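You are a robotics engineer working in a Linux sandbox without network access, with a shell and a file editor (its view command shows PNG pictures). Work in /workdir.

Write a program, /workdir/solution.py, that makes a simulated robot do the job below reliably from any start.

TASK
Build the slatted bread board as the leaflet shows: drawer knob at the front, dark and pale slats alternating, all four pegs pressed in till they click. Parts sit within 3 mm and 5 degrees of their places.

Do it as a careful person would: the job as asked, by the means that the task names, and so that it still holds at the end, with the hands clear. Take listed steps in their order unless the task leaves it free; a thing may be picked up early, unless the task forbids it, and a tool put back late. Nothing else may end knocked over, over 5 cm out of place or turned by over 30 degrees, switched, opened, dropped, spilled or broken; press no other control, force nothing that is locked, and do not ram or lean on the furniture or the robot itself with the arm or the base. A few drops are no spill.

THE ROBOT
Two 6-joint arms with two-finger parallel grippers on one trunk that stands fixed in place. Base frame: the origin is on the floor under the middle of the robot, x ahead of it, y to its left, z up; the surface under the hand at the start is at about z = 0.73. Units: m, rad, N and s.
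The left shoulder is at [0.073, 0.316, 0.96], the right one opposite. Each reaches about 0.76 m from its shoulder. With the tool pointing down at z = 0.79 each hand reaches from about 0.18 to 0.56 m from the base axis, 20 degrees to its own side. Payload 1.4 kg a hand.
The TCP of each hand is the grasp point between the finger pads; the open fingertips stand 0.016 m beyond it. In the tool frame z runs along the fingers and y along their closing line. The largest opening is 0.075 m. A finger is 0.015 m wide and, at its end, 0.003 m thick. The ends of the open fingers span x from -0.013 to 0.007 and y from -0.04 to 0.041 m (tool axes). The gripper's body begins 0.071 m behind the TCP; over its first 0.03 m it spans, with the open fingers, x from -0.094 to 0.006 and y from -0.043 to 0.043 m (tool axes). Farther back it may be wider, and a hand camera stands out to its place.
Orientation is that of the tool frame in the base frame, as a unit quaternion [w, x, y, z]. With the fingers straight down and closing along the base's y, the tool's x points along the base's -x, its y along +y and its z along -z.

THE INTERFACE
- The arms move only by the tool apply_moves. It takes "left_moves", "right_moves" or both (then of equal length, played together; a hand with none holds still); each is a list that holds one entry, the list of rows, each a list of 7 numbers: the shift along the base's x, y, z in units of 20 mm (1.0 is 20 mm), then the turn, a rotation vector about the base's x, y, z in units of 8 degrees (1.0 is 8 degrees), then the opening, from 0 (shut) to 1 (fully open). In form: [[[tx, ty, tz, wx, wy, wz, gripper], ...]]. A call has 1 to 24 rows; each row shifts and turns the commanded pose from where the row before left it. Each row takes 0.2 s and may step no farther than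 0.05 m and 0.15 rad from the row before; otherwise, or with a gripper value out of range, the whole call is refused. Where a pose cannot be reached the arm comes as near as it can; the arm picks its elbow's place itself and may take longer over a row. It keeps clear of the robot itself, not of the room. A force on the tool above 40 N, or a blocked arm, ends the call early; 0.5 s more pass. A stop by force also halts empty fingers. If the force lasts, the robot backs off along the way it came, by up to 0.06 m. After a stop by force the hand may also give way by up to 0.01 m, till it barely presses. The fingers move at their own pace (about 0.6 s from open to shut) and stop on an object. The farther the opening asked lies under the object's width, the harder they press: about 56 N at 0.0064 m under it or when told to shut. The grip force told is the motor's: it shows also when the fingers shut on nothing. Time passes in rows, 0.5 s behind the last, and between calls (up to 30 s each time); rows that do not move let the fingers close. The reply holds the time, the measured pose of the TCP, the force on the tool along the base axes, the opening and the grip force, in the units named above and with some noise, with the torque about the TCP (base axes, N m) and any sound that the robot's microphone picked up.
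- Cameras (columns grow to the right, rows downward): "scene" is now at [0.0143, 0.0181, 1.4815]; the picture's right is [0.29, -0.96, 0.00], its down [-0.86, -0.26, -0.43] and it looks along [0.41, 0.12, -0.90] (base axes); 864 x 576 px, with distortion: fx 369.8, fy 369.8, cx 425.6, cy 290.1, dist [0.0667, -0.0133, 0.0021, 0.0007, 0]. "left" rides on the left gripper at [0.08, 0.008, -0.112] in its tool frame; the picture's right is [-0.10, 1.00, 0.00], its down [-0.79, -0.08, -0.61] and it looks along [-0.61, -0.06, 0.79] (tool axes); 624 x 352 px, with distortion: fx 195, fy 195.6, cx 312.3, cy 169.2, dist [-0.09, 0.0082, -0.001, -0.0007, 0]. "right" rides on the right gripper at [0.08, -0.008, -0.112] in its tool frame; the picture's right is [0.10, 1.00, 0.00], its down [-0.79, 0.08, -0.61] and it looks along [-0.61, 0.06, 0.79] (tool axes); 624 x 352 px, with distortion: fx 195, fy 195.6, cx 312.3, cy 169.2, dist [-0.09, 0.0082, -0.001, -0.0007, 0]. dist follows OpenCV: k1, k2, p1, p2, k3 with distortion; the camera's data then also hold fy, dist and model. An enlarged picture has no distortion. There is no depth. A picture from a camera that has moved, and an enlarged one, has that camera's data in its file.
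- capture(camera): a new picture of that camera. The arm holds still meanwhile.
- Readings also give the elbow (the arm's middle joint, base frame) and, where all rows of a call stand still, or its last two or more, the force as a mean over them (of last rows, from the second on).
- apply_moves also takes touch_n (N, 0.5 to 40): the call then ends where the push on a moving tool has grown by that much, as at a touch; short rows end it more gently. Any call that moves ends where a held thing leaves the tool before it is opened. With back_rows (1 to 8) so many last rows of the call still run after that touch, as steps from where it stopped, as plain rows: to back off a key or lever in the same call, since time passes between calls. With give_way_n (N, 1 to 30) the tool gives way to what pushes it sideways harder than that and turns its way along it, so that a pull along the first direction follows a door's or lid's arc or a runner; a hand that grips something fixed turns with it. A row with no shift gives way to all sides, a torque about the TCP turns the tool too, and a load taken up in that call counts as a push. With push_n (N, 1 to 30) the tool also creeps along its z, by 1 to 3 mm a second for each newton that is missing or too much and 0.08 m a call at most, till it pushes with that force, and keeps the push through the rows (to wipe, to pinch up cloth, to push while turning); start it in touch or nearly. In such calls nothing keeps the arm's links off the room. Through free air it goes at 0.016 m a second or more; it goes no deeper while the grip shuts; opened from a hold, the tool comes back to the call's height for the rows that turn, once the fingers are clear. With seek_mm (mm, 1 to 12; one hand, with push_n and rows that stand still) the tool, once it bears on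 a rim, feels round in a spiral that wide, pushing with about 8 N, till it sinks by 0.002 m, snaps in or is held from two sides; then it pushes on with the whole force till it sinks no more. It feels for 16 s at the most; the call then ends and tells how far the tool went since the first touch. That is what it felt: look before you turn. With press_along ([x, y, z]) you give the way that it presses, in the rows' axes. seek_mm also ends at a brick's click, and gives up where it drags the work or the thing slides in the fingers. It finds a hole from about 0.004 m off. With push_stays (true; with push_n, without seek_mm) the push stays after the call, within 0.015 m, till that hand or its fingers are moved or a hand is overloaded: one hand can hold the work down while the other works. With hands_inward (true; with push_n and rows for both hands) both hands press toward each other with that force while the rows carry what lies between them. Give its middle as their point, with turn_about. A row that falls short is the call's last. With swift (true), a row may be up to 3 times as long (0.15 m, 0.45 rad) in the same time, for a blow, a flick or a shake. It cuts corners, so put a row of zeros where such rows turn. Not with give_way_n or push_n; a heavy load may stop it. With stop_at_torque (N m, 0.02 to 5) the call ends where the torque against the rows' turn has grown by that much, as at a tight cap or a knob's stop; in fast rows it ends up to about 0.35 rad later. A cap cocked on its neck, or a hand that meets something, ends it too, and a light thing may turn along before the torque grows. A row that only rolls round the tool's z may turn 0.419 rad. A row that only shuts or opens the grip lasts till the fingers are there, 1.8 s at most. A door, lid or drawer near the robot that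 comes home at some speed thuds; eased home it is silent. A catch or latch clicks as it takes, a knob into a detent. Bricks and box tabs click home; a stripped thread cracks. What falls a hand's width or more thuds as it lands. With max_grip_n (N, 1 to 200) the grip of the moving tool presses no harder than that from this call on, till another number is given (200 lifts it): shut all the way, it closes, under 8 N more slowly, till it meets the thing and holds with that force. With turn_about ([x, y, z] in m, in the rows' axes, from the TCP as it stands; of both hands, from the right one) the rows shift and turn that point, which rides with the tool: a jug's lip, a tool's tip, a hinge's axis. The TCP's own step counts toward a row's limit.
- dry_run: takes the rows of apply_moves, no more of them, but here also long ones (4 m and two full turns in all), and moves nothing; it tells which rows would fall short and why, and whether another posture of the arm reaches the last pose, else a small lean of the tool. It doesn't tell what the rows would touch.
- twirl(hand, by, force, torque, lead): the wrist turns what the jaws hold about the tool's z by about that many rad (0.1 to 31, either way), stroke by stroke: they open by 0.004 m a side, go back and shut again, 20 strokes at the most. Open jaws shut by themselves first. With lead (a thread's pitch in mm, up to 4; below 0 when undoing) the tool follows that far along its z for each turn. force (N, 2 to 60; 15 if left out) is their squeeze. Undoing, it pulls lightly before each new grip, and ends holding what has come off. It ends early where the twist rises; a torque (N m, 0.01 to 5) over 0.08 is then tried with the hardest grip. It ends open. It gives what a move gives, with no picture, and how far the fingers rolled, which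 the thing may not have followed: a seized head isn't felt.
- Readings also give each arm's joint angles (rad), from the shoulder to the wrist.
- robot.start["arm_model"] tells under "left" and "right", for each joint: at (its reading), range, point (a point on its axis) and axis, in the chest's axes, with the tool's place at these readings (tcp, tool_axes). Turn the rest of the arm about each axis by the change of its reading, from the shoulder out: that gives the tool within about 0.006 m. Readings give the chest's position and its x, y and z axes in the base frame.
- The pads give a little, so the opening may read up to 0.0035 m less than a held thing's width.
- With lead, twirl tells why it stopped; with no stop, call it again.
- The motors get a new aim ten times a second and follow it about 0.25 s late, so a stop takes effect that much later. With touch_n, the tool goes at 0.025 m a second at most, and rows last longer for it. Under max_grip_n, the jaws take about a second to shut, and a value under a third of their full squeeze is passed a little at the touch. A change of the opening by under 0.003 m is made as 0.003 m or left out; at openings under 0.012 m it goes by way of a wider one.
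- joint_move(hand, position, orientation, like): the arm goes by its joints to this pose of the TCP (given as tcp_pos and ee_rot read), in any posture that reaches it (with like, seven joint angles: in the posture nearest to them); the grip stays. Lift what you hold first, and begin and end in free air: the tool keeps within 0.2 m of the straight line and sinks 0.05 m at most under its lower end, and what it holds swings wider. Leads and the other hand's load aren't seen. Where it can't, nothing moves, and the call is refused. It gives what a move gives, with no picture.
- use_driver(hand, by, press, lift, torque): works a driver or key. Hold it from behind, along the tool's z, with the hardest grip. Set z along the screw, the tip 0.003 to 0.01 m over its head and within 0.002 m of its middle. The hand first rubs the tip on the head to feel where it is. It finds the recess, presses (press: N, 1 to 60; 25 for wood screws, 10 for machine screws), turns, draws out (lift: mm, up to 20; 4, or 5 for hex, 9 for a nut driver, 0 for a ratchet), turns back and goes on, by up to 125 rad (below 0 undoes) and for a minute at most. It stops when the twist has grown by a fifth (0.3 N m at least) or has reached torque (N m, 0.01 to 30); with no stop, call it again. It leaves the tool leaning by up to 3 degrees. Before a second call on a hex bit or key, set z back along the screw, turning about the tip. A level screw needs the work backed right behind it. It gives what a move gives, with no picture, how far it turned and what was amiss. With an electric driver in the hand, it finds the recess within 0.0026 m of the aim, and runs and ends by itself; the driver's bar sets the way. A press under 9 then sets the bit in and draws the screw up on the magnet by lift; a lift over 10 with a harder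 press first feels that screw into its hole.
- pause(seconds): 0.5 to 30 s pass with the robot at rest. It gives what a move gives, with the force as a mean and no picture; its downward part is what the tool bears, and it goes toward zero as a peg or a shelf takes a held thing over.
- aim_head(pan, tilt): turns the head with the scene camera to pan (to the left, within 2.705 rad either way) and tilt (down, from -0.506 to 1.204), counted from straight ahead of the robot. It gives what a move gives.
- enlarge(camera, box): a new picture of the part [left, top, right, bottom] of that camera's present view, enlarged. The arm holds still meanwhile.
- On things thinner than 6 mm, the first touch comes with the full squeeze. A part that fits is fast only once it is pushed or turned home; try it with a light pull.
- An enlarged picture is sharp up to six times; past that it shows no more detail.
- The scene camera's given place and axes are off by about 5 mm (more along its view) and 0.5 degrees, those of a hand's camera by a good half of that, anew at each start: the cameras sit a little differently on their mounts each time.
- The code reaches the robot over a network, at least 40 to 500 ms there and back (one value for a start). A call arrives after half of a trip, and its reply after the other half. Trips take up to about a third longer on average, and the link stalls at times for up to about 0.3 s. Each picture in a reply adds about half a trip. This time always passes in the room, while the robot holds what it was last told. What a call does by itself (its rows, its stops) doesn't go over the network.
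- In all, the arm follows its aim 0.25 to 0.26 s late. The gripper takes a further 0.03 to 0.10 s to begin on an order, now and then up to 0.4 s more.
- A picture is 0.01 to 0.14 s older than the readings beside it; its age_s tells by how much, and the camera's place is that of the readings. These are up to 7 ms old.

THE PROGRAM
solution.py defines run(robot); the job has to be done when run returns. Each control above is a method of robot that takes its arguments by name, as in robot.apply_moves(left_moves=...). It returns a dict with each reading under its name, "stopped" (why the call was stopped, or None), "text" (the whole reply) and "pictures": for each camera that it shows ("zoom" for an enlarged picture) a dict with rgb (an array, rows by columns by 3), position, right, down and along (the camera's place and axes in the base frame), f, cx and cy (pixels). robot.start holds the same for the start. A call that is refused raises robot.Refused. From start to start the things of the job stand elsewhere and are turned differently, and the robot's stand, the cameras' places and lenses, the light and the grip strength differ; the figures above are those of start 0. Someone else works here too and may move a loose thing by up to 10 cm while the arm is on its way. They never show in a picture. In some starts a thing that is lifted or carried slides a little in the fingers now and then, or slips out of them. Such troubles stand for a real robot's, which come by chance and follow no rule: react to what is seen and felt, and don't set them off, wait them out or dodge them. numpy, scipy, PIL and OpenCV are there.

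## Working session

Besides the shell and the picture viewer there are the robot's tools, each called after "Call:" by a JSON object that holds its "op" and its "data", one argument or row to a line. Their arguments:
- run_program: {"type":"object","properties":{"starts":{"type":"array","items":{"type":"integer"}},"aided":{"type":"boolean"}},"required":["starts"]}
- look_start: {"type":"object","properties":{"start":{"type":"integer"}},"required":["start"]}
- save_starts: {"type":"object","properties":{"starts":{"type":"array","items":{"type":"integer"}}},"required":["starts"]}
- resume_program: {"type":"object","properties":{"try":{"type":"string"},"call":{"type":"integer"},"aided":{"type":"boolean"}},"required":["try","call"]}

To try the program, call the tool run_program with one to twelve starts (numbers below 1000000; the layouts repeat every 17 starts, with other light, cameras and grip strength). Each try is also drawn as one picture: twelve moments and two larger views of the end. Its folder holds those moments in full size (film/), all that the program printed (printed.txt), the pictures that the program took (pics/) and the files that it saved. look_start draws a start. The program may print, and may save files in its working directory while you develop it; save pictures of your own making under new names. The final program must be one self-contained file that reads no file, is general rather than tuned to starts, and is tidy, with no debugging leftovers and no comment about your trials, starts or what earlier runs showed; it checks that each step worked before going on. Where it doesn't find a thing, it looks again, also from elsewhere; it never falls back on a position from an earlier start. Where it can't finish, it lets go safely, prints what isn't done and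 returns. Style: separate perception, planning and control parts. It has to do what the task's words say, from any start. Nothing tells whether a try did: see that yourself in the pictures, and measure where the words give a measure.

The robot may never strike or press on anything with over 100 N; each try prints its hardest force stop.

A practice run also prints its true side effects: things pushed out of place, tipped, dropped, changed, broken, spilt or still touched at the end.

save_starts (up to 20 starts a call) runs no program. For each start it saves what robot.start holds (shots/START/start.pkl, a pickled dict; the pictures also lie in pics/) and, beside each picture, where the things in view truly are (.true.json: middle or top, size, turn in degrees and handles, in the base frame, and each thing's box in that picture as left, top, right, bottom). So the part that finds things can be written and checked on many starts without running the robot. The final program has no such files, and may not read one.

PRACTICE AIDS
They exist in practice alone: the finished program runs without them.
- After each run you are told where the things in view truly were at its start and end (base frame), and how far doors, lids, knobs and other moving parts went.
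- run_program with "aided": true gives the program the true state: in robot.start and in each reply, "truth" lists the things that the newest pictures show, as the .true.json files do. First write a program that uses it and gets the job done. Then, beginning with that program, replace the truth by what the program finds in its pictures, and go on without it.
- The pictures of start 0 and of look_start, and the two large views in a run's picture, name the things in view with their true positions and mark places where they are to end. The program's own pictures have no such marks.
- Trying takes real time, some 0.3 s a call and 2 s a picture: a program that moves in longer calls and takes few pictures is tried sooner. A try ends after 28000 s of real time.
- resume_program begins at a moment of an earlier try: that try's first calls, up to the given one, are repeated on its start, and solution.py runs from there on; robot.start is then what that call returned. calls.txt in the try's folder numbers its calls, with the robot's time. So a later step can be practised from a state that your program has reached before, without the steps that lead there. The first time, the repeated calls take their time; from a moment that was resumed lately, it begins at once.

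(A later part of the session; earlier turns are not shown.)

```bash
cd /workdir; cat src/00_head.py src/10_shapes.py src/20_fit.py
```

```text
"""Builds the slatted bread board with two arms.

Perception fits edge models of the kit to enlarged pictures, planning picks
reachable and collision-free grasps, control moves the soft arms in closed
loop, and the job at the end ties them together step by step.
"""
import itertools
from collections import namedtuple

import cv2
import numpy as np
from scipy.ndimage import gaussian_filter1d
from scipy.spatial import ConvexHull

MM = 1e-3
DEG = np.pi / 180
TABLE_Z = 0.73
UP = np.array([0.0, 0.0, 1.0])


class Setback(Exception):
    """A step didn't go as planned."""


# ---------------------------------------------------------------------------
# Geometry
# ---------------------------------------------------------------------------

def rotation(vector):
    return cv2.Rodrigues(np.array(vector, float))[0]


def rotvec(R):
    return cv2.Rodrigues(np.ascontiguousarray(R[:3, :3]))[0].ravel()


def unit(v):
    v = np.asarray(v, float)
    return v / np.maximum(np.linalg.norm(v, axis=-1, keepdims=True), 1e-12)


def pose(position=(0, 0, 0), R=None):
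    T = np.eye(4)
    T[:3, 3] = position
    if R is not None:
        T[:3, :3] = R[:3, :3]
    return T


def flat_pose(x, y, z, yaw=0.0):
    return pose((x, y, z), rotation((0, 0, yaw)))


def turn(x=0.0, y=0.0, z=0.0):
    return pose(R=rotation((x, y, z)))


def inverse(T):
    return pose(-T[:3, :3].T @ T[:3, 3], T[:3, :3].T)


def carry(T, points):
    return np.asarray(points, float) @ T[:3, :3].T + T[:3, 3]


def nudge(six):
    return pose(six[:3], rotation(six[3:]))


def offset(A, B):
    """Shift and turn that lead from pose A to pose B, in A's axes."""
    D = inverse(A) @ B
    return np.r_[D[:3, 3], rotvec(D)]


def shifted(T, shift):
    return pose(shift) @ T


def yaw_of(T):
    return np.arctan2(T[1, 0] - T[0, 1], T[0, 0] + T[1, 1])


def angle_between(a, b):
    return np.arccos(np.clip(unit(a) @ unit(b), -1, 1))


def aligning(a, b):
    """The smallest rotation that takes direction a to direction b."""
    axis = np.cross(a, b)
    if np.linalg.norm(axis) < 1e-9:
        axis = np.cross(a, (0.6, 0.8, 0.1))
    return rotation(unit(axis) * angle_between(a, b))


def from_quaternion(q):
    w, v = q[0], np.array(q[1:], float)
    return rotation(unit(v) * 2 * np.arctan2(np.linalg.norm(v), w))


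def spread(shift, angle):
    """Standard deviations of a pose: mm and degrees, one or three of each."""
    return np.r_[np.broadcast_to(shift, 3) * MM, np.broadcast_to(angle, 3) * DEG]


# ---------------------------------------------------------------------------
# Shapes of the kit and of the gripper (mm; z up from the underside)
# ---------------------------------------------------------------------------

COLOURS = {
    "table": (185, 160, 115), "wood": (180, 122, 70), "mat": (108, 130, 158),
    "green": (66, 122, 85), "dark": (78, 52, 46), "pale": (218, 202, 165),
    "red": (172, 42, 38), "hole": (45, 28, 18), "brass": (160, 120, 35),
    "robot": (48, 48, 52), "paper": (215, 213, 210),
}


class Shape:
    """A union of convex solids, with the lines and circles that outline it."""

    def __init__(self):
        self.solids, self.pieces, self.lines, self.rings, self.tubes = [], [], [], [], []
        self.corners, self.blocks = np.zeros((0, 3)), np.zeros((0, 2, 3))

    def hull(self, points, colour):
        points = np.array(points, float) * MM
        planes = np.unique(ConvexHull(points).equations.round(7), axis=0)
        self.solids.append((planes, np.array(COLOURS[colour], float),
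                            points.min(0), points.max(0)))
        self.pieces.append(points)
        self.corners = np.vstack([self.corners, points])
        self.bounds = self.corners.min(0), self.corners.max(0)
        self.blocks = np.vstack([self.blocks, [[points.min(0), points.max(0)]]])
        return self

    def skin(self, step):
        """Points about step apart all over the surface."""
        points = []
        for piece in self.pieces:
            for a, b, c in piece[ConvexHull(piece).simplices]:
                n = int(np.linalg.norm([b - a, c - a, c - b], axis=1).max() / step * 1.5) + 1
                i, j = np.nonzero(np.add.outer(np.arange(n + 1), np.arange(n + 1)) <= n)
                points.append(a + np.outer(i, b - a) / n + np.outer(j, c - a) / n)
        points = np.vstack(points)
        first = np.unique(np.rint(points / step), axis=0, return_index=True)[1]
        return np.vstack([points[first]] + [p for p in self.pieces if len(p) <= 8])

    def box(self, xs, ys, zs, colour, outline=True):
        corners = np.array(list(itertools.product(xs, ys, zs)), float)
        if outline:
            self.lines += [(a * MM, b * MM) for a, b in itertools.combinations(corners, 2)
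                           if (a != b).sum() == 1]
        return self.hull(corners, colour)

    def rod(self, foot, top, radius, colour, bevel=0.0, outline=True):
        foot, top = np.array(foot, float), np.array(top, float)
        axis = unit(top - foot)
        across = aligning(UP, axis)[:, :2]
        angles = np.arange(16) * np.pi / 8
        circle = np.c_[np.cos(angles), np.sin(angles)] @ across.T * 1.01
        levels = [(foot, radius), (top - axis * bevel, radius), (top, radius - bevel)]
        if outline:
            self.rings += [(c * MM, across, r * MM) for c, r in levels[:2]]
            self.tubes.append((foot * MM, (top - axis * bevel) * MM, radius * MM))
        return self.hull(np.vstack([c + circle * r for c, r in levels]), colour)

    def hole(self, x, y, z, radius):
        self.rings.append((np.array([x, y, z]) * MM, np.eye(3)[:, :2], radius * MM))
        return self.rod((x, y, z - 1), (x, y, z + 0.02), radius, "hole", outline=False)


BASE_TOP, DOWEL_HEIGHT, RAIL_HEIGHT, KEEPER_HEIGHT = 14, 8, 34, 9
MAT_HEIGHT, HOLDER_HEIGHT = 8, 30
RAIL_X, HOLE_Y, BACK_Y = 88, 98, 102
NOTCH_PITCH, NOTCH_WIDTH, NOTCH_DEPTH, NOTCH_END = 26, 12.8, 12, -6.5
PEG_SHAFT, PEG_LENGTH = 50, 62


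def base_shape():
    shape = Shape().box((-100, 100), (-110, 110), (2, BASE_TOP), "wood")
    for sx, sy in itertools.product((-1, 1), repeat=2):
        shape.hole(sx * RAIL_X, sy * HOLE_Y, BASE_TOP, 4.5)
    dowels = list(itertools.product((-RAIL_X, RAIL_X), (-65, 65))) + [(-50, BACK_Y), (50, BACK_Y)]
    for x, y in dowels:
        shape.rod((x, y, BASE_TOP), (x, y, BASE_TOP + DOWEL_HEIGHT), 4, "pale", bevel=1)
    return shape


def rail_shape():
    """The notches open toward +x."""
    floor = RAIL_HEIGHT - NOTCH_DEPTH
    shape = Shape().box((-12, 12), (-110, 110), (0, floor), "wood")
    shape.box((-12, NOTCH_END), (-110, 110), (floor, RAIL_HEIGHT), "wood")
    walls = [k * NOTCH_PITCH + s * NOTCH_WIDTH / 2 for k in range(-3, 4) for s in (-1, 1)]
    for ys in np.reshape([-110] + walls + [110], (-1, 2)):
        shape.box((NOTCH_END, 12), ys, (floor, RAIL_HEIGHT), "wood")
    return shape.hole(0, -HOLE_Y, RAIL_HEIGHT, 4.5).hole(0, HOLE_Y, RAIL_HEIGHT, 4.5)


def drawer_shape():
    """The origin is that of the drawer's place on the base; the knob points to -y."""
    shape = Shape().box((-74.5, 74.5), (-115.5, -110), (0, 34), "green")
    shape.box((-74.4, 74.4), (-110, 93), (0, 1.5), "green", outline=False)
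    for xs, ys in (((-74.4, -73), (-110, 93)), ((73, 74.4), (-110, 93)), ((-74.4, 74.4), (91.6, 93))):
        shape.box(xs, ys, (1.5, 17.5), "green", outline=False)
    for x, y, z in ((74.4, 93, 17.5), (73, 91.6, 1.5)):
        path = np.array([(-x, -106, z), (-x, y, z), (x, y, z), (x, -106, z)]) * MM
        shape.lines += list(zip(path, path[1:]))
    shape.rod((0, -115.5, 16), (0, -122, 16), 3, "brass", outline=False)
    return shape.rod((0, -122, 16), (0, -130, 16), 7, "brass", bevel=1.5)


def keeper_shape():
    shape = Shape().box((-12, 12), (-110, 110), (0, KEEPER_HEIGHT), "dark")
    return shape.hole(0, -HOLE_Y, KEEPER_HEIGHT, 4.5).hole(0, HOLE_Y, KEEPER_HEIGHT, 4.5)


def peg_shape():
    """The origin is at the tip."""
    shape = Shape().rod((0, 0, PEG_SHAFT), (0, 0, 0), 4, "red", bevel=1.5)
    return shape.rod((0, 0, PEG_SHAFT), (0, 0, PEG_LENGTH), 8, "red", bevel=1.5)


def holder_shape(with_peg=False):
    shape = peg_shape() if with_peg else Shape()
    return shape.rod((0, 0, 0), (0, 0, HOLDER_HEIGHT), 10, "pale").hole(0, 0, HOLDER_HEIGHT, 4.5)


def slat_shape(colour):
    return Shape().box((-6, 6), (-94, 94), (0, 12), colour)


SHAPES = {
    "base": base_shape(),
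    "rail": rail_shape(),
    "back": Shape().box((-8, 8), (-75.5, 75.5), (0, RAIL_HEIGHT), "wood"),
    "drawer": drawer_shape(),
    "dark": slat_shape("dark"),
    "pale": slat_shape("pale"),
    "keeper": keeper_shape(),
    "peg": peg_shape(),
    "mat": Shape().box((-165, 165), (-160, 160), (0, MAT_HEIGHT), "mat"),
    "holder": holder_shape(),
    "full holder": holder_shape(with_peg=True),
}


def finger_shape(side):
    """A finger in the tool's axes, with its pad on y = 0."""
    def level(z, far, thick):
        return np.array([(x, side * y, z) for x in (far, 6.5) for y in (0, thick)], float)

    levels = [level(15.5, -5.3, 2.5), level(-11.5, -28.7, 7.6), level(-53, -72, 24.5),
              level(-68, -94, 24.5)]
    shape = Shape()
    for lower, upper in zip(levels, levels[1:]):
        shape.hull(np.vstack([lower, upper]), "robot")
    tip, knee, shin = (points * MM for points in levels[:3])
    shape.lines = [(tip[0], knee[0]), (tip[0], tip[2]), (tip[2], tip[3]), (tip[3], knee[3]),
                   (knee[3], shin[3])]
    return shape


def palm_shape():
    shape = Shape().box((-94, 8), (-45, 45), (-75, -60), "robot", outline=False)
    shape.box((-80, -8), (-55, 55), (-103, -70), "robot", outline=False)
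    return shape.rod((-44, 0, -100), (-44, 0, -250), 34, "robot", outline=False)


FINGERS = {side: finger_shape(side) for side in (-1, 1)}
PALM = palm_shape()
CAMERA_ARM = Shape().box((0, 106), (-22, 22), (-135, -98), "robot")


# ---------------------------------------------------------------------------
# Perception: fitting edge models to pictures
# ---------------------------------------------------------------------------

class Frame:
    """A pose that rides on a parent frame, or on the room if it has none."""

    def __init__(self, local, parent=None):
        self.local, self.parent = local.copy(), parent

    @property
    def T(self):
        return self.local if self.parent is None else self.parent.T @ self.local

    def put(self, T):
        self.local = T.copy() if self.parent is None else inverse(self.parent.T) @ T

    def ride_on(self, parent):
        T = self.T
        self.parent = parent
        self.put(T)

    def chain(self):
        return [self] + (self.parent.chain() if self.parent else [])


PROBE_GRID = np.array(list(itertools.product((0, 0.5, 1), np.linspace(0, 1, 7), (0, 1))))


class Body(Frame):
    """A thing with a shape. Only the edges of a trusted body count in a fit."""

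    def __init__(self, kind, local, parent=None, shape=None, trusted=True):
        super().__init__(local, parent)
        self.kind, self.trusted = kind, trusted
        self.shape = shape or SHAPES[kind]

    @property
    def corners(self):
        return carry(self.T, self.shape.corners)

    @property
    def probes(self):
        """A coarse grid of points through the body."""
        low, high = self.shape.bounds
        return carry(self.T, low + (high - low) * PROBE_GRID)

    @property
    def centre(self):
        return carry(self.T, np.mean(self.shape.bounds, 0))


def camera_pose(picture):
    u, _, vt = np.linalg.svd(np.c_[picture["right"], picture["down"], picture["along"]])
    return pose(picture["position"], u @ vt)


class View:
    """An undistorted picture and the frame of the camera that took it."""

    def __init__(self, picture, frame):
        self.frame, self.rgb = frame, picture["rgb"]
        self.image = cv2.GaussianBlur(self.rgb.astype(np.float32), (0, 0), 0.7)
        self.f = float(picture["f"])
        self.middle = np.array([picture["cx"], picture["cy"]], float)
        self.size = np.array(self.rgb.shape[1::-1])

    def project(self, points):
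        local = carry(inverse(self.frame.T), points)
        depth = local[..., 2]
        return local[..., :2] / np.maximum(depth, 1e-3)[..., None] * self.f + self.middle, depth

    def shows(self, points, margin=3):
        uv, depth = self.project(points)
        return (depth > 0.02) & ((uv > margin) & (uv < self.size - 1 - margin)).all(-1)

    def rays(self, uv):
        """Directions through pixels, scaled to unit depth."""
        return np.c_[(uv - self.middle) / self.f, np.ones(len(uv))] @ self.frame.T[:3, :3].T

    def sample(self, uv):
        uv = uv.astype(np.float32)
        return cv2.remap(self.image, uv[..., 0], uv[..., 1], cv2.INTER_LINEAR,
                         borderMode=cv2.BORDER_REPLICATE)


def cast(origin, rays, bodies):
    """Depth, shaded colour and body number (-1: table) that each ray meets first."""
    depth = np.where(rays[:, 2] < -1e-3, (TABLE_Z - origin[2]) / np.minimum(rays[:, 2], -1e-3), 9.0)
    colour = np.tile(np.array(COLOURS["table"], float), (len(rays), 1))
    owner = np.full(len(rays), -1)
    for number, body in enumerate(bodies):
        T = body.T
        start, local = (origin - T[:3, 3]) @ T[:3, :3], rays @ T[:3, :3]
        reciprocal = 1 / np.where(np.abs(local) < 1e-9, 1e-9, local)

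        def through(low, high, among):
            a, b = (low - start) * reciprocal[among], (high - start) * reciprocal[among]
            enter, leave = np.minimum(a, b).max(1), np.maximum(a, b).min(1)
            return among[(enter <= leave) & (leave > 0) & (enter < depth[among])]

        near = through(*body.shape.bounds, np.arange(len(rays)))
        for planes, albedo, low, high in body.shape.solids if len(near) else ():
            some = through(low, high, near)
            if not len(some):
                continue
            slope = local[some] @ planes[:, :3].T
            slope[np.abs(slope) < 1e-9] = 1e-9
            t = -(planes[:, :3] @ start + planes[:, 3]) / slope
            entries = np.where(slope < 0, t, -np.inf)
            enter, leave = entries.max(1), np.where(slope > 0, t, np.inf).min(1)
            hit = (enter <= leave) & (enter > 0) & (enter < depth[some])
            rise = planes[entries.argmax(1)[hit], :3] @ T[2, :3]
            some = some[hit]
            depth[some], owner[some] = enter[hit], number
            colour[some] = albedo * (0.62 + 0.38 * rise)[:, None]
    return depth, colour, owner


def outline_points(view, body, gap):
    """Points about gap pixels apart on all edges of a body, with tangents, in its frame."""
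    shape, to_camera = body.shape, inverse(view.frame.T) @ body.T
    eye = inverse(to_camera)[:3, 3]
    lines = list(shape.lines)
    for foot, top, radius in shape.tubes:
        axis = unit(top - foot)
        toward = (eye - foot) - axis * ((eye - foot) @ axis)
        sine = radius / max(np.linalg.norm(toward), 1e-6)
        for side in (-1, 1) if sine < 0.9 else ():
            out = unit(toward) * sine + side * np.sqrt(1 - sine ** 2) * np.cross(axis, unit(toward))
            lines.append((foot + out * radius, top + out * radius))
    points, tangents = [], []
    if lines:
        ends = np.array(lines)
        seen = carry(to_camera, ends)
        scale = view.f / np.maximum(seen[..., 2].mean(1), 0.08)
        along = ends[:, 1] - ends[:, 0]
        counts = np.clip(np.linalg.norm(along, axis=1) * scale / gap, 1, 60).astype(int)
        line = np.repeat(np.arange(len(lines)), counts)
        part = (np.concatenate([np.arange(n) for n in counts]) + 0.5) / counts[line]
        points.append(ends[line, 0] + part[:, None] * along[line])
        tangents.append(unit(along)[line])
    for centre, across, radius in shape.rings:
        size = radius * view.f / max(carry(to_camera, centre)[2], 0.05)
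        if size > 2.5:
            count = int(np.clip(9 * size / gap, 8, 28))
            a = np.arange(count) * 2 * np.pi / count
            points.append(centre + radius * np.c_[np.cos(a), np.sin(a)] @ across.T)
            tangents.append(np.c_[-np.sin(a), np.cos(a)] @ across.T)
    if not points:
        return np.zeros((0, 3)), np.zeros((0, 3))
    return np.vstack(points), np.vstack(tangents)


CONTRAST = np.array([[0.33, 0.34, 0.33], [1.1, 0.0, -1.1], [-0.8, 1.6, -0.8]])


class Edges:
    """The model edges that a view should show, and how strong an edge the
    picture has at each distance up to reach pixels from them."""

    def __init__(self, view, bodies, measured, reach, gap):
        self.view, self.reach, self.bodies = view, reach, bodies
        local, world, ahead, owner = [], [], [], []
        for body in measured:
            points, tangents = outline_points(view, body, gap)
            local.append(points)
            world.append(carry(body.T, points))
            ahead.append(carry(body.T, points + 1e-4 * tangents))
            owner.append(np.full(len(points), bodies.index(body)))
        local, world, ahead, owner = (np.concatenate(x) for x in (local, world, ahead, owner))
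        uv, depth = view.project(world)
        along = view.project(ahead)[0] - uv
        steep = np.linalg.norm(along, axis=1) < 0.25e-4 * view.f / np.maximum(depth, 1e-3)
        keep = view.shows(world) & ~steep
        local, owner, uv, depth = local[keep], owner[keep], uv[keep], depth[keep]
        normal = unit(along[keep]) @ np.array([[0.0, 1.0], [-1.0, 0.0]])

        sides = np.vstack([uv + k * normal for k in (-2.2, -0.5, 0.5, 2.2)])
        met, colour, met_owner = cast(view.frame.T[:3, 3], view.rays(sides), bodies)
        met, met_owner = met.reshape(4, -1), met_owner.reshape(4, -1)
        shade = np.log(colour + 12).reshape(4, -1, 3) @ CONTRAST.T
        step, wide_step = shade[2] - shade[1], shade[3] - shade[0]
        slack = 0.7 * MM + 3 * depth / view.f
        on_it = ((met_owner[1:3] == owner) & (np.abs(met[1:3] - depth) < 3 * slack)).any(0)
        hiding = np.array([b.kind == "robot" for b in bodies] + [False])[met_owner].any(0)
        keep = (on_it & (met[1:3].min(0) > depth - 3 * slack) & ~hiding
                & (np.linalg.norm(step, axis=1) > 0.1)
                & (np.linalg.norm(wide_step - step, axis=1) < 0.6 * np.linalg.norm(step, axis=1)))
        self.local, self.owner, self.uv = local[keep], owner[keep], uv[keep]
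        self.normal, self.depth = normal[keep], depth[keep]
        self.noise = np.hypot(0.5, 0.2 * MM * view.f / self.depth)
        self.strength = self._profiles(step[keep])

    def _profiles(self, step):
        if not len(step):
            return np.zeros((0, 2 * self.reach + 1))
        distances = np.arange(-self.reach - 3, self.reach + 4)
        rgb = self.view.sample(self.uv[:, None] + distances[:, None] * self.normal[:, None])
        change = np.gradient(rgb, axis=1) / (gaussian_filter1d(rgb, 4, axis=1) + 12) @ CONTRAST.T
        wanted = unit(step * (0.7, 1, 1))
        agreeing = np.einsum("ntc,nc->nt", change, wanted)
        purity = agreeing / (np.linalg.norm(change, axis=2) + 1e-6)
        size = np.minimum(np.linalg.norm(step, axis=1), 0.8)[:, None]
        strength = np.maximum(agreeing, 0) * np.clip(purity / 0.6, 0, 1) / (0.2 * size)
        return strength[:, 3:-3]

    def peaks(self, count=4):
        """Distances and weights of the strongest edges across each model point."""
        s = self.strength
        before, here, after = s[:, :-2], s[:, 1:-1], s[:, 2:]
        height = np.where((here > before) & (here >= after) & (here > 0.15), here, 0)
        best = np.argsort(-height, axis=1)[:, :count]
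        before, here, after, height = (np.take_along_axis(x, best, 1)
                                       for x in (before, here, after, height))
        fine = 0.5 * (after - before) / np.maximum(2 * here - before - after, 1e-6)
        return best + 1 - self.reach + np.clip(fine, -0.5, 0.5), np.tanh(1.5 * height)

    def linearise(self, frames):
        """How far the points have moved across their edges, and the derivative by the frames."""
        poses = np.array([b.T for b in self.bodies])[self.owner]
        world = np.einsum("nij,nj->ni", poses[:, :3, :3], self.local) + poses[:, :3, 3]
        uv, depth = self.view.project(world)
        moved = ((uv - self.uv) * self.normal).sum(1)
        slope = np.c_[self.normal * self.view.f, -((uv - self.view.middle) * self.normal).sum(1)]
        slope = (slope / np.maximum(depth, 0.02)[:, None]) @ self.view.frame.T[:3, :3].T
        jacobian = np.zeros((len(world), 6 * len(frames)))
        for k, frame in enumerate(frames):
            sign = np.array([frame in b.chain() for b in self.bodies], float)[self.owner]
            sign -= frame in self.view.frame.chain()
            some = np.flatnonzero(sign)
            T, pull = frame.T, slope[some] * sign[some, None]
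            jacobian[some, 6 * k:6 * k + 3] = pull @ T[:3, :3]
            jacobian[some, 6 * k + 3:6 * k + 6] = np.cross(world[some] - T[:3, 3], pull) @ T[:3, :3]
        return moved, jacobian


class Fit:
    """Moves the free frames till the bodies' edges lie on those of the pictures.

    free maps each frame to the spread of its present pose, which is its prior.
    """

    def __init__(self, views, bodies, free, measured=None):
        self.views, self.bodies, self.frames = views, list(bodies), list(free)
        self.measured = list(measured or [b for b in bodies if b.trusted])
        self.priors = [f.local.copy() for f in self.frames]
        self.sigma = np.concatenate([free[f] for f in self.frames] or [[]])
        self.covariance = np.diag(self.sigma ** 2)
        self.edges = []

    def measure(self, reach, gap):
        """reach is the search distance in metres at the depth of the measured bodies."""
        self.edges = []
        for view in self.views:
            shown = [b for b in self.measured if view.shows(b.probes).any()]
            if shown:
                depth = max(np.median([view.project(b.centre)[1] for b in shown]), 0.1)
                pixels = int(np.clip(reach * view.f / depth, 5, 70))
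                self.edges.append(Edges(view, self.bodies, shown, pixels, gap))

    def apply(self, change):
        for frame, six in zip(self.frames, change.reshape(-1, 6)):
            frame.local = frame.local @ nudge(six)

    def strayed(self):
        return np.concatenate([offset(p, f.local) for p, f in zip(self.priors, self.frames)])

    def undo(self):
        for frame, prior in zip(self.frames, self.priors):
            frame.local = prior.copy()

    def search(self, reach, tries=1500):
        """Tries poses drawn from the priors, narrowing down on the best."""
        self.measure(reach, 16)
        random = np.random.default_rng(0)
        jacobians = [e.linearise(self.frames)[1].astype(np.float32) for e in self.edges]
        start = self.strayed()
        draws = random.normal(size=(tries, len(self.sigma))) * self.sigma - start
        draws[0] = 0
        for blur in (0.12, 0.07, 0.04, 0.02):
            score = -0.5 * (((draws + start) / self.sigma) ** 2).sum(1)
            for e, jacobian in zip(self.edges, jacobians):
                width = max(blur * e.reach, 1.0)
                soft = gaussian_filter1d(np.tanh(1.5 * e.strength), width, axis=1, mode="constant")
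                soft = np.pad(np.tanh(soft * (0.6 + 0.8 * width)), ((0, 0), (1, 1)))
                at = np.rint(jacobian @ draws.T.astype(np.float32)).astype(int) + e.reach + 1
                score += np.take_along_axis(soft, np.clip(at, 0, 2 * e.reach + 2), 1).sum(0)
            best = draws[np.argsort(-score)[:tries // 40]]
            parents = best[random.integers(len(best), size=(3, tries))]
            draws = (parents[0] + 0.5 * (parents[1] - parents[2])
                     + random.normal(size=draws.shape) * self.sigma * blur)
            draws[:len(best)] = best
        self.apply(best[0])
        return self

    def refine(self, *reaches):
        for reach in reaches:
            self.measure(reach, 7 if reach < 2 * MM else 12)
            peaks = [e.peaks() for e in self.edges]
            for narrowing in (0.6, 0.45, 0.3, 0.2, 0.12, 0.08):
                normal = np.diag(self.sigma ** -2.0)
                pull = -self.strayed() / self.sigma ** 2
                for e, (distance, weight) in zip(self.edges, peaks):
                    moved, jacobian = e.linearise(self.frames)
                    width = np.maximum(narrowing * e.reach, 1.6 * e.noise)[:, None]
                    miss = distance - moved[:, None]
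                    like = weight * np.exp(-0.5 * (miss / width) ** 2)
                    total = like.sum(1)
                    miss = (like * miss).sum(1) / np.maximum(total, 1e-9)
                    weighted = jacobian.T * (total / (total + 0.25) / (2.5 * e.noise) ** 2)
                    normal += weighted @ jacobian
                    pull += weighted @ miss
                self.covariance = np.linalg.inv(normal)
                self.apply(self.covariance @ pull)
        return self

    def support(self, bodies=None):
        """The share of the bodies' visible edge points that the pictures bear out, and their count."""
        wanted = np.array([bodies is None or b in bodies for b in self.bodies])
        good = count = 0
        for e in self.edges:
            distance, weight = e.peaks()
            miss = np.abs(distance - e.linearise([])[0][:, None])
            found = ((miss < 2.2 * e.noise[:, None]) & (weight > 0.3)).any(1)
            good += found[wanted[e.owner]].sum()
            count += wanted[e.owner].sum()
        return good / max(count, 1), int(count)

    def doubt(self, frame):
        k = 6 * self.frames.index(frame)
        return np.sqrt(np.diag(self.covariance)[k:k + 6])
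```

```bash
cd /workdir; cat src/25_find.py src/27_table.py src/30_arm.py
```

```text
# ---------------------------------------------------------------------------
# Perception: finding the parts in the scene camera's pictures
# ---------------------------------------------------------------------------

def hues(rgb):
    """Log brightness, red against blue, and green against both."""
    log = np.log(np.asarray(rgb, np.float32) + 8)
    r, g, b = log[..., 0], log[..., 1], log[..., 2]
    return np.stack([(r + g + b) / 3, r - b, g - (r + b) / 2], -1)


def ramp(x, low, high):
    return np.clip((x - low) / (high - low), 0, 1)


def likeness(colour, hue):
    """How like a material each pixel is; hue is taken relative to the mats' hue."""
    light, red, green = np.moveaxis(hue, -1, 0)
    plain = ramp(np.abs(green - 0.03), 0.17, 0.09)
    return {
        "mat": lambda: ramp(red, 0.25, 0.12) * ramp(light, -0.9, -0.55) * plain,
        "wood": lambda: ramp(red, 0.7, 0.88) * ramp(light, -0.9, -0.3) * plain,
        "pale": lambda: ramp(np.abs(red - 0.42), 0.22, 0.1) * ramp(light, 0.05, 0.45) * plain,
        "dark": lambda: (ramp(red, 0.28, 0.42) * ramp(light, -0.05, -0.25)
                         * ramp(np.abs(green + 0.1), 0.15, 0.07)),
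        "green": lambda: ramp(green, 0.12, 0.2),
        "red": lambda: ramp(green, -0.2, -0.3) * ramp(red, 0.7, 0.95),
    }[colour]()


class PlanView:
    """Pictures of one camera, laid flat onto level planes over the table."""

    CELL = 2 * MM

    def __init__(self, views, low, high):
        self.views, self.low = views, np.array(low, float)
        self.eye = views[0].frame.T[:3, 3]
        xs, ys = (np.arange(a, b, self.CELL) for a, b in zip(low, high))
        self.xy = np.stack(np.meshgrid(xs, ys, indexing="ij"), -1)
        hue = self.hue(TABLE_Z)
        lit = hue[hue[..., 0] > 4.3]
        self.mat_hue = np.median(lit[lit[:, 1] < np.percentile(lit[:, 1], 3) + 0.1], axis=0)

    def hue(self, z):
        points = np.dstack([self.xy, np.full(self.xy.shape[:2], z)])
        rgb = np.zeros(points.shape, np.float32)
        for view in self.views:
            rgb = np.where(view.shows(points, 0)[..., None], view.sample(view.project(points)[0]), rgb)
        return hues(rgb)

    def map(self, colour, z, known):
        """Likeness to a colour on the plane at z, without what the known bodies explain."""
        mask = np.zeros(self.xy.shape[:2], np.uint8)
        for body in known:
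            for corners in body.shape.pieces:
                rays = carry(body.T, corners) - self.eye
                flat = self.eye[:2] + rays[:, :2] * (z - self.eye[2]) / np.minimum(rays[:, 2:], -0.05)
                cells = np.rint((flat - self.low) / self.CELL).astype(np.int32)[:, ::-1]
                cv2.fillConvexPoly(mask, cv2.convexHull(cells.copy()), 1)
        free = cv2.dilate(mask, np.ones((3, 3))) == 0
        return (likeness(colour, self.hue(z) - self.mat_hue) * free).astype(np.float32)

    def matches(self, picture, inside, size, yaws, count):
        """The best places (x, y, yaw) of a figure; inside(x, y, margin) draws it in mm."""
        steps = np.arange(-size, size + 1, self.CELL / MM)
        x, y = np.meshgrid(steps, steps, indexing="ij")
        best, best_yaw = np.full(picture.shape, -1.0), np.zeros(picture.shape)
        for yaw in yaws:
            u, v = x * np.cos(yaw) + y * np.sin(yaw), y * np.cos(yaw) - x * np.sin(yaw)
            core, rim = inside(u, v, 0), inside(u, v, 9) & ~inside(u, v, 2)
            kernel = (core / core.sum() - 0.8 * rim / rim.sum()).astype(np.float32)
            score = cv2.filter2D(picture, -1, kernel, borderType=cv2.BORDER_CONSTANT)
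            best_yaw[score > best] = yaw
            best = np.maximum(best, score)
        found = []
        for _ in range(count):
            cell = np.unravel_index(best.argmax(), best.shape)
            if best[cell] < 0.15:
                break
            middle, yaw = self.xy[cell], best_yaw[cell]
            found.append((*middle, yaw))
            dx, dy = np.moveaxis((self.xy - middle) / MM, -1, 0)
            best[inside(dx * np.cos(yaw) + dy * np.sin(yaw),
                        dy * np.cos(yaw) - dx * np.sin(yaw), 3)] = -1
        return found


def rectangle(half_x, half_y, middle_y=0):
    return lambda x, y, m: (np.abs(x) <= half_x + m) & (np.abs(y - middle_y) <= half_y + m)


def disc(radius):
    return lambda x, y, m: np.hypot(x, y) <= radius + m


def peg_figure(x, y, margin):
    """A lying peg, seen about its middle, with the head toward +y."""
    return rectangle(4, 31)(x, y, margin) | rectangle(8, 6, 25)(x, y, margin)


def lying_peg(x, y, z, yaw):
    """The pose of a peg that lies on its head's rim and its tip, given its middle."""
    return (flat_pose(x, y, z + 6.3 * MM, yaw) @ turn(x=-85.3 * DEG)
            @ pose((0, 0, -PEG_LENGTH / 2 * MM)))


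Figure = namedtuple("Figure", "colour inside middle height yaws quarters")
ANY_YAW = range(0, 180, 3)
FIGURES = {
    "mat": Figure("mat", rectangle(165, 160), 0, MAT_HEIGHT, range(-30, 31, 3), (0,)),
    "base": Figure("wood", rectangle(100, 110), 0, BASE_TOP, ANY_YAW, (0, 1, 2, 3)),
    "drawer": Figure("green", rectangle(74, 103), -11, 16, ANY_YAW, (0, 2)),
    "rail": Figure("wood", rectangle(12, 110), 0, 28, ANY_YAW, (0, 2)),
    "back": Figure("wood", rectangle(8, 75), 0, 26, ANY_YAW, (0,)),
    "keeper": Figure("dark", rectangle(12, 110), 0, 7, ANY_YAW, (0,)),
    "dark": Figure("dark", rectangle(6, 94), 0, 9, ANY_YAW, (0,)),
    "pale": Figure("pale", rectangle(6, 94), 0, 12, ANY_YAW, (0,)),
    "full holder": Figure("red", disc(9), 0, 54, (0,), (0,)),
    "holder": Figure("pale", disc(10), 0, 28, (0,), (0,)),
    "peg": Figure("red", peg_figure, 0, 6, range(0, 360, 10), (0, 2)),
}
KIT = {"base": 1, "drawer": 1, "rail": 2, "back": 1, "keeper": 2, "dark": 4, "pale": 3, "peg": 4}
TIPPED = {"rail": (0, 90, -90), "back": (0, 90)}
RACKED, RACK_Z = ("keeper", "dark", "pale"), TABLE_Z + 16 * MM


def on_rack(body):
    return body.kind in RACKED and abs(body.T[2, 3] - RACK_Z) < 2 * MM


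def leeway(body, shift, angle):
    """The spread of a body's pose if it may only slide and turn on what it rests on."""
    if body.kind == "peg" and abs(body.T[2, 2]) < 0.5:
        return spread((shift, 0.2, shift), (0.3, 3 * angle, 0.01))
    if body.kind in ("peg", "holder", "full holder"):
        angle = 0.01
    upward = np.abs(body.T[2, :3]) > 0.7
    return spread(np.where(upward, 0.05, shift), np.where(upward, angle, 0.02))


def footprint_has(body, xy, margin=0.0):
    low, high = body.shape.bounds
    local = (np.asarray(xy)[..., :2] - body.T[:2, 3]) @ body.T[:2, :2]
    return ((local > low[:2] - margin) & (local < high[:2] + margin)).all(-1)


def ground_z(bodies, xy):
    """The height of the table, mat or base at a place."""
    tops = [b.corners[:8, 2].max() for b in bodies
            if b.kind in ("mat", "base") and footprint_has(b, xy)]
    return max(tops + [TABLE_Z])


def heights(bodies, xy):
    """The height of the highest thing at each of some places."""
    above = np.r_[xy.mean(0), TABLE_Z + 50]
    rays = np.c_[xy, np.full(len(xy), TABLE_Z)] - above
    return above[2] + cast(above, rays, bodies)[0] * rays[:, 2]


def resting(bodies, kind, x, y, yaw, roll=0.0):
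    """The pose in which a part, rolled about its length, comes to lie on what is there."""
    corners = carry(turn(y=roll), SHAPES[kind].corners)
    low, high = corners.min(0), corners.max(0)
    across, along = np.meshgrid(np.linspace(-0.45, 0.45, 3) * (high - low)[0],
                                np.linspace(-0.49, 0.49, 61) * (high - low)[1])
    xy = np.c_[across.ravel(), along.ravel()] @ rotation(UP * yaw)[:2, :2].T + (x, y)
    under = heights(bodies, xy).reshape(along.shape).max(1)
    slopes = np.linspace(-0.4, 0.4, 161)
    levels = (under - slopes[:, None] * along[:, 0]).max(1)
    k = np.argmin(levels + 1e-3 * np.abs(slopes))
    return (flat_pose(x, y, levels[k], yaw) @ turn(x=np.arctan(slopes[k]))
            @ pose((-(low[0] + high[0]) / 2, -(low[1] + high[1]) / 2, -low[2])) @ turn(y=roll))


class Finder:
    """Proposes poses from colour and keeps those that the edges bear out."""

    def __init__(self, plan, bodies, racks=()):
        self.plan, self.bodies, self.racks = plan, bodies, list(racks)

    def find(self, kind, count, least=0.55):
        """Adds up to count more bodies of a kind; gives the new ones."""
        if count <= 0:
            return []
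        figure = FIGURES[kind]
        explained = [b for b in self.bodies if b.kind not in ("mat", "robot")
                     and (b.kind != "base" or figure.colour == "wood")]
        plane = TABLE_Z + (figure.height + (0 if kind in ("mat", "base") else MAT_HEIGHT)) * MM
        picture = self.plan.map(figure.colour, plane, explained)
        size = int(np.linalg.norm(np.ptp(SHAPES[kind].corners, axis=0)) / MM / 4) * 2 + 14
        yaws, found = np.array(figure.yaws) * DEG, []
        for x, y, yaw in self.plan.matches(picture, figure.inside, size, yaws, 2 * count + 3):
            found += self.try_poses(kind, self.guesses(kind, plane, x, y, yaw), least)
            if len(found) == count:
                break
        return found

    def find_near(self, lost, least=0.6):
        """Looks round the place where a part was last known to be."""
        kind, (x, y, _), yaw = lost.kind, lost.centre, yaw_of(lost.T)
        if kind == "peg":
            return []
        under = self.bodies + self.racks
        for step in (0, 1):
            poses = []
            for across, along, swing in itertools.product(range(-step, step + 1), repeat=3):
                xy = (x, y) + rotation(UP * yaw)[:2, :2] @ (across * 16 * MM, along * 16 * MM)
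                poses += [resting(under, kind, *xy, yaw + swing * 8 * DEG, roll * DEG)
                          for roll in TIPPED.get(kind, (0,))]
            found = self.try_poses(kind, poses + [lost.T], least + 0.12 * (1 - step))
            if found:
                return found
        return []

    def try_poses(self, kind, poses, least):
        """Adds a body at the pose that is borne out best, if that is good enough."""
        trials = [Body(kind, T) for T in poses]
        shares = [self.settle(body) for body in trials]
        best = np.argmax([s + 0.1 * on_rack(b) for s, b in zip(shares, trials)])
        body, share = trials[best], shares[best]
        if 0.3 < share < 0.8 and kind in KIT and kind != "base":
            share = self.try_tilted(body, share)
        if share < least or self.clashes(body):
            return []
        self.bodies.append(body)
        return [body]

    def guesses(self, kind, plane, x, y, yaw):
        figure, eye = FIGURES[kind], self.plan.eye
        levels = [TABLE_Z if kind in ("mat", "base") else ground_z(self.bodies, (x, y))]
        if kind in RACKED and abs(levels[0] - TABLE_Z - MAT_HEIGHT * MM) < MM:
            levels.append(RACK_Z)
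        for z, quarter in itertools.product(levels, figure.quarters):
            xy = eye[:2] + ((x, y) - eye[:2]) * (z + figure.height * MM - eye[2]) / (plane - eye[2])
            heading = yaw + quarter * np.pi / 2
            yield (lying_peg(*xy, z, heading) if kind == "peg"
                   else flat_pose(*xy, z, heading) @ pose((0, -figure.middle * MM, 0)))
        if self.racks and kind in KIT and kind not in ("base", "peg"):
            for quarter, roll in itertools.product(figure.quarters, TIPPED.get(kind, (0,))):
                xy = x, y
                for _ in range(3):
                    T = resting(self.bodies + self.racks, kind, *xy, yaw + quarter * np.pi / 2, roll * DEG)
                    z = T[2, 3] + figure.height * MM
                    xy = eye[:2] + ((x, y) - eye[:2]) * (z - eye[2]) / (plane - eye[2])
                yield T

    def fit(self, body, freedom):
        return Fit(self.plan.views, self.bodies + [body], {body: freedom}, [body])

    def settle(self, body):
        """Fits a body from a rough pose; gives the share of its edges that is borne out."""
        fit = self.fit(body, leeway(body, 5, 2)).search(14 * MM, 600)
        share, count = fit.refine(5 * MM, 3 * MM, 1.9 * MM).support()
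        return share if count > 15 else 0.0

    def try_tilted(self, body, share):
        """A part may rest with one end on something."""
        fit = self.fit(body, spread(4, (2.5, 2.5, 0.01) if body.kind == "peg" else (2.5, 1.5, 2)))
        tilted = fit.refine(6 * MM, 4 * MM, 3 * MM, 1.9 * MM).support()[0]
        if tilted < share + 0.12:
            fit.undo()
            return share
        return tilted

    def clashes(self, body):
        """Whether a body's axis runs inside another one, so that it is a double."""
        low, high = body.shape.bounds
        along = np.eye(3)[np.argmax(high - low)] * (high - low).max()
        axis = carry(body.T, (low + high) / 2 + np.linspace(-0.4, 0.4, 9)[:, None] * along)
        for other in self.bodies:
            if other.kind not in ("mat", "base", "robot", "drawer") or other.kind == body.kind:
                local, (a, b) = carry(inverse(other.T), axis), other.shape.bounds
                if ((local > a) & (local < b)).all(1).sum() > 4:
                    return True
        return False

    def count(self, kind):
        return sum(b.kind == kind for b in self.bodies)

    def find_kit(self):
        """Looks for every part that isn't known."""
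        for kind in list(KIT)[1:-1]:
            self.find(kind, KIT[kind] - self.count(kind))
        if self.count("peg") < KIT["peg"]:
            self.bodies[:] = [b for b in self.bodies if b.kind != "holder" or self.has_peg(b)]
            for full in self.find("full holder", KIT["peg"] - self.count("peg"), 0.6):
                self.bodies.remove(full)
                self.bodies += [Body("holder", full.T), Body("peg", full.T)]
            self.find("holder", KIT["peg"] - self.count("holder"))
            self.find("peg", KIT["peg"] - self.count("peg"))

    def has_peg(self, holder):
        return any(b.kind == "peg" and np.linalg.norm(b.T[:3, 3] - holder.T[:3, 3]) < 5 * MM
                   for b in self.bodies)


class Table:
    """What is known to be on the table."""

    CELL = 4 * MM

    def __init__(self):
        self.bodies, self.racks, self.lost, self.base = [], [], [], None
        self.area = np.array([0.12, -0.75]), np.array([0.8, 0.8])
        self.fence = np.array([-1.0, -0.45, TABLE_Z]), np.array([0.7, 1.0, 2.0])

    def of_kind(self, *kinds):
        return [b for b in self.bodies if b.kind in kinds]

    def loose(self, *kinds):
        return [b for b in self.of_kind(*kinds) if b.parent is None]

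    def board(self):
        return [b for b in self.bodies if self.base in b.chain()]

    def obstacles(self):
        return self.bodies + self.racks

    def bound(self):
        """Keeps the work over the mats: a wall or the leaflet may stand beyond them."""
        corners = np.vstack([mat.corners for mat in self.of_kind("mat")])
        low, high = corners.min(0), corners.max(0)
        self.area = low[:2] - (0.08, 0.1), high[:2] + (0.08, 0.1)
        self.fence = (np.array([-1.0, min(low[1] - 0.09, -0.42), TABLE_Z]),
                      np.array([high[0] + 0.1, max(high[1] + 0.15, 0.6), 2.0]))

    def add_racks(self):
        """Slats and keeper strips lie across two bars each."""
        for kinds in (("dark", "pale"), ("keeper",)):
            parts = [b for b in self.of_kind(*kinds) if on_rack(b)]
            if not parts:
                continue
            heading = np.median([(yaw_of(b.T) + np.pi / 2) % np.pi - np.pi / 2 for b in parts])
            across, along = (np.array([b.T[:2, 3] for b in parts]) @ rotation(UP * heading)[:2, :2]).T
            shape = Shape()
            for y in np.median(along) / MM + np.array([-60, 60]):
                shape.box((across.min() / MM - 24, across.max() / MM + 24), (y - 5, y + 5), (-8, 0), "pale")
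            self.racks.append(Body("rack", flat_pose(0, 0, RACK_Z, heading), shape=shape))

    def cells(self, xy):
        low, high = self.area
        return tuple(np.moveaxis(np.rint((np.clip(xy, low, high) - low) / self.CELL).astype(int), -1, 0))

    def floor_plan(self, part):
        """The height of what a part could be put on, and where something else is in the way."""
        size = np.array(self.cells(self.area[1])) + 1
        levels, blocked = np.full(size, TABLE_Z, np.float32), np.ones(size, np.uint8)

        def draw(picture, points, value):
            outline = np.array(self.cells(points[:, :2]), np.int32).T[:, ::-1].copy()
            cv2.fillConvexPoly(picture, cv2.convexHull(outline), float(value))

        mats = np.vstack([mat.corners for mat in self.of_kind("mat")])
        for shift in (-0.02, 0.0):
            draw(blocked, mats + (shift, 0, 0), 0)
        for body in self.obstacles():
            for k, piece in enumerate(body.shape.pieces if body is not part else ()):
                points = carry(body.T, piece)
                if body.kind in ("mat", "base") and k == 0:
                    draw(levels, points, points[:, 2].max())
                elif np.ptp(piece[:, 2]) > 1.2 * MM:
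                    draw(blocked, points, 1)
        return levels, blocked > 0


# ---------------------------------------------------------------------------
# The arms: kinematics, and what the readings miss
# ---------------------------------------------------------------------------

class Kinematics:
    """An arm of swing, three pitch joints, side tilt and roll, in its own joint angles."""

    JOINTS = (0, 1, 3, 4, 5, 6)

    def __init__(self, model, chest):
        points = carry(chest, model["point"])[list(self.JOINTS)]
        axes = (np.array(model["axis"]) @ chest[:3, :3].T)[list(self.JOINTS)]
        tool = chest @ pose(model["tcp"], np.array(model["tool_axes"]).T)
        wrist = points[5] + axes[5] * ((points[4] - points[5]) @ axes[5])
        self.foot = np.r_[points[0, :2], points[1, 2]]
        self.links = np.linalg.norm(np.diff([self.foot, *points[1:4], wrist], axis=0), axis=1)
        self.wrist = carry(inverse(tool), wrist)
        q = self.joints(tool)
        own_axes = [UP] + [rotation(UP * q[0])[:, 1]] * 3
        own_axes += [rotation(UP * q[0]) @ rotation((0, q[1:4].sum(), 0))[:, 0], tool[:3, 2]]
        sign = np.sign((axes * own_axes).sum(1))
        travel = (np.array(model["range"]) - np.array(model["at"])[:, None])[list(self.JOINTS)]
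        self.low, self.high = np.sort(q[:, None] + sign[:, None] * travel, axis=1).T

    def forward(self, q):
        T = pose(self.foot) @ turn(z=q[0]) @ pose((self.links[0], 0, 0))
        for angle, length in zip(q[1:4], self.links[1:]):
            T = T @ turn(y=angle) @ pose((0, 0, length))
        return T @ turn(x=q[4]) @ turn(z=q[5]) @ pose(-self.wrist)

    def joints(self, T):
        """Joint angles for any number of tool poses; out of reach, the elbow's is negative."""
        R = T[..., :3, :3]
        x, y, z = np.moveaxis(R @ self.wrist + T[..., :3, 3] - self.foot, -1, 0)
        swing = np.arctan2(y, x)
        c, s = np.cos(swing)[..., None], np.sin(swing)[..., None]
        out, side = c * R[..., 0, :] + s * R[..., 1, :], c * R[..., 1, :] - s * R[..., 0, :]
        pitch = np.arctan2(out[..., 2], R[..., 2, 2]) % (2 * np.pi)
        shoulder, upper, fore, hand = self.links
        r, z = np.hypot(x, y) - shoulder - hand * np.sin(pitch), z - hand * np.cos(pitch)
        cosine = (r * r + z * z - upper ** 2 - fore ** 2) / (2 * upper * fore)
        elbow = np.arccos(np.clip(cosine, -1, 1))
        lean = np.arctan2(r, z) - np.arctan2(fore * np.sin(elbow), upper + fore * np.cos(elbow))
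        return np.stack([swing, lean, elbow - np.maximum(cosine - 1, 0), pitch - lean - elbow,
                         -np.arcsin(np.clip(side[..., 2], -1, 1)),
                         np.arctan2(side[..., 0], side[..., 1])], -1)


class Calibration:
    """A Kalman filter for the joints' offsets and the arm's place in the room.

    It turns the pose that the motors read into the true one and back.
    """

    PIVOT = pose((0.38, 0.0, 0.8))
    DRIFT = np.r_[np.full(6, 0.06 * DEG), spread(0.9, 0.12)]

    def __init__(self, kinematics):
        self.kinematics, self.state = kinematics, np.zeros(12)
        self.covariance = np.diag(np.r_[np.array([1, 1.2, 1, 3, 1.3, 3]) * DEG, spread(14, 0.6)] ** 2)
        usual = pose(kinematics.foot * (1, 0.5, 0) + (0.3, 0, 0.82)) @ turn(y=np.pi)
        self.update(usual, usual, np.diag(spread(6, 100) ** 2))

    def stand(self, state):
        return self.PIVOT @ nudge(state[6:]) @ inverse(self.PIVOT)

    def true(self, reading, state=None):
        state = self.state if state is None else state
        q = self.kinematics.joints(reading)
        rest = inverse(self.kinematics.forward(q)) @ reading
        return self.stand(state) @ self.kinematics.forward(q + state[:6]) @ rest

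    def reading(self, true):
        T = inverse(self.stand(self.state)) @ true
        q = self.kinematics.joints(T)
        return self.kinematics.forward(q - self.state[:6]) @ inverse(self.kinematics.forward(q)) @ T

    def room(self, true):
        """How far, in rad, true poses are from the nearest joint stop or a stretched elbow."""
        kinematics = self.kinematics
        q = kinematics.joints(inverse(self.stand(self.state)) @ true) - self.state[:6]
        to_stops = np.minimum(q - kinematics.low, kinematics.high - q).min(-1)
        return np.minimum(to_stops, 0.3 * (q[..., 2] - 0.25))

    def slope(self, reading):
        T = self.true(reading)
        return np.array([offset(T, self.true(reading, self.state + 1e-3 * e)) / 1e-3
                         for e in np.eye(12)]).T

    def doubt(self, reading):
        H = self.slope(reading)
        return np.sqrt(np.diag(H @ self.covariance @ H.T))

    def drift(self, before, after):
        """The model holds less well the farther the arm has gone."""
        way = offset(before, after)
        amount = min(np.linalg.norm(way[:3]) / 0.2 + np.linalg.norm(way[3:]) / 1.0 + 0.05, 2.0)
        self.covariance = self.covariance + np.diag(self.DRIFT ** 2) * amount

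    def update(self, reading, seen, covariance):
        H = self.slope(reading)
        gain = self.covariance @ H.T @ np.linalg.inv(H @ self.covariance @ H.T + covariance)
        self.state = self.state + gain @ offset(self.true(reading), seen)
        self.covariance = self.covariance - gain @ H @ self.covariance
```

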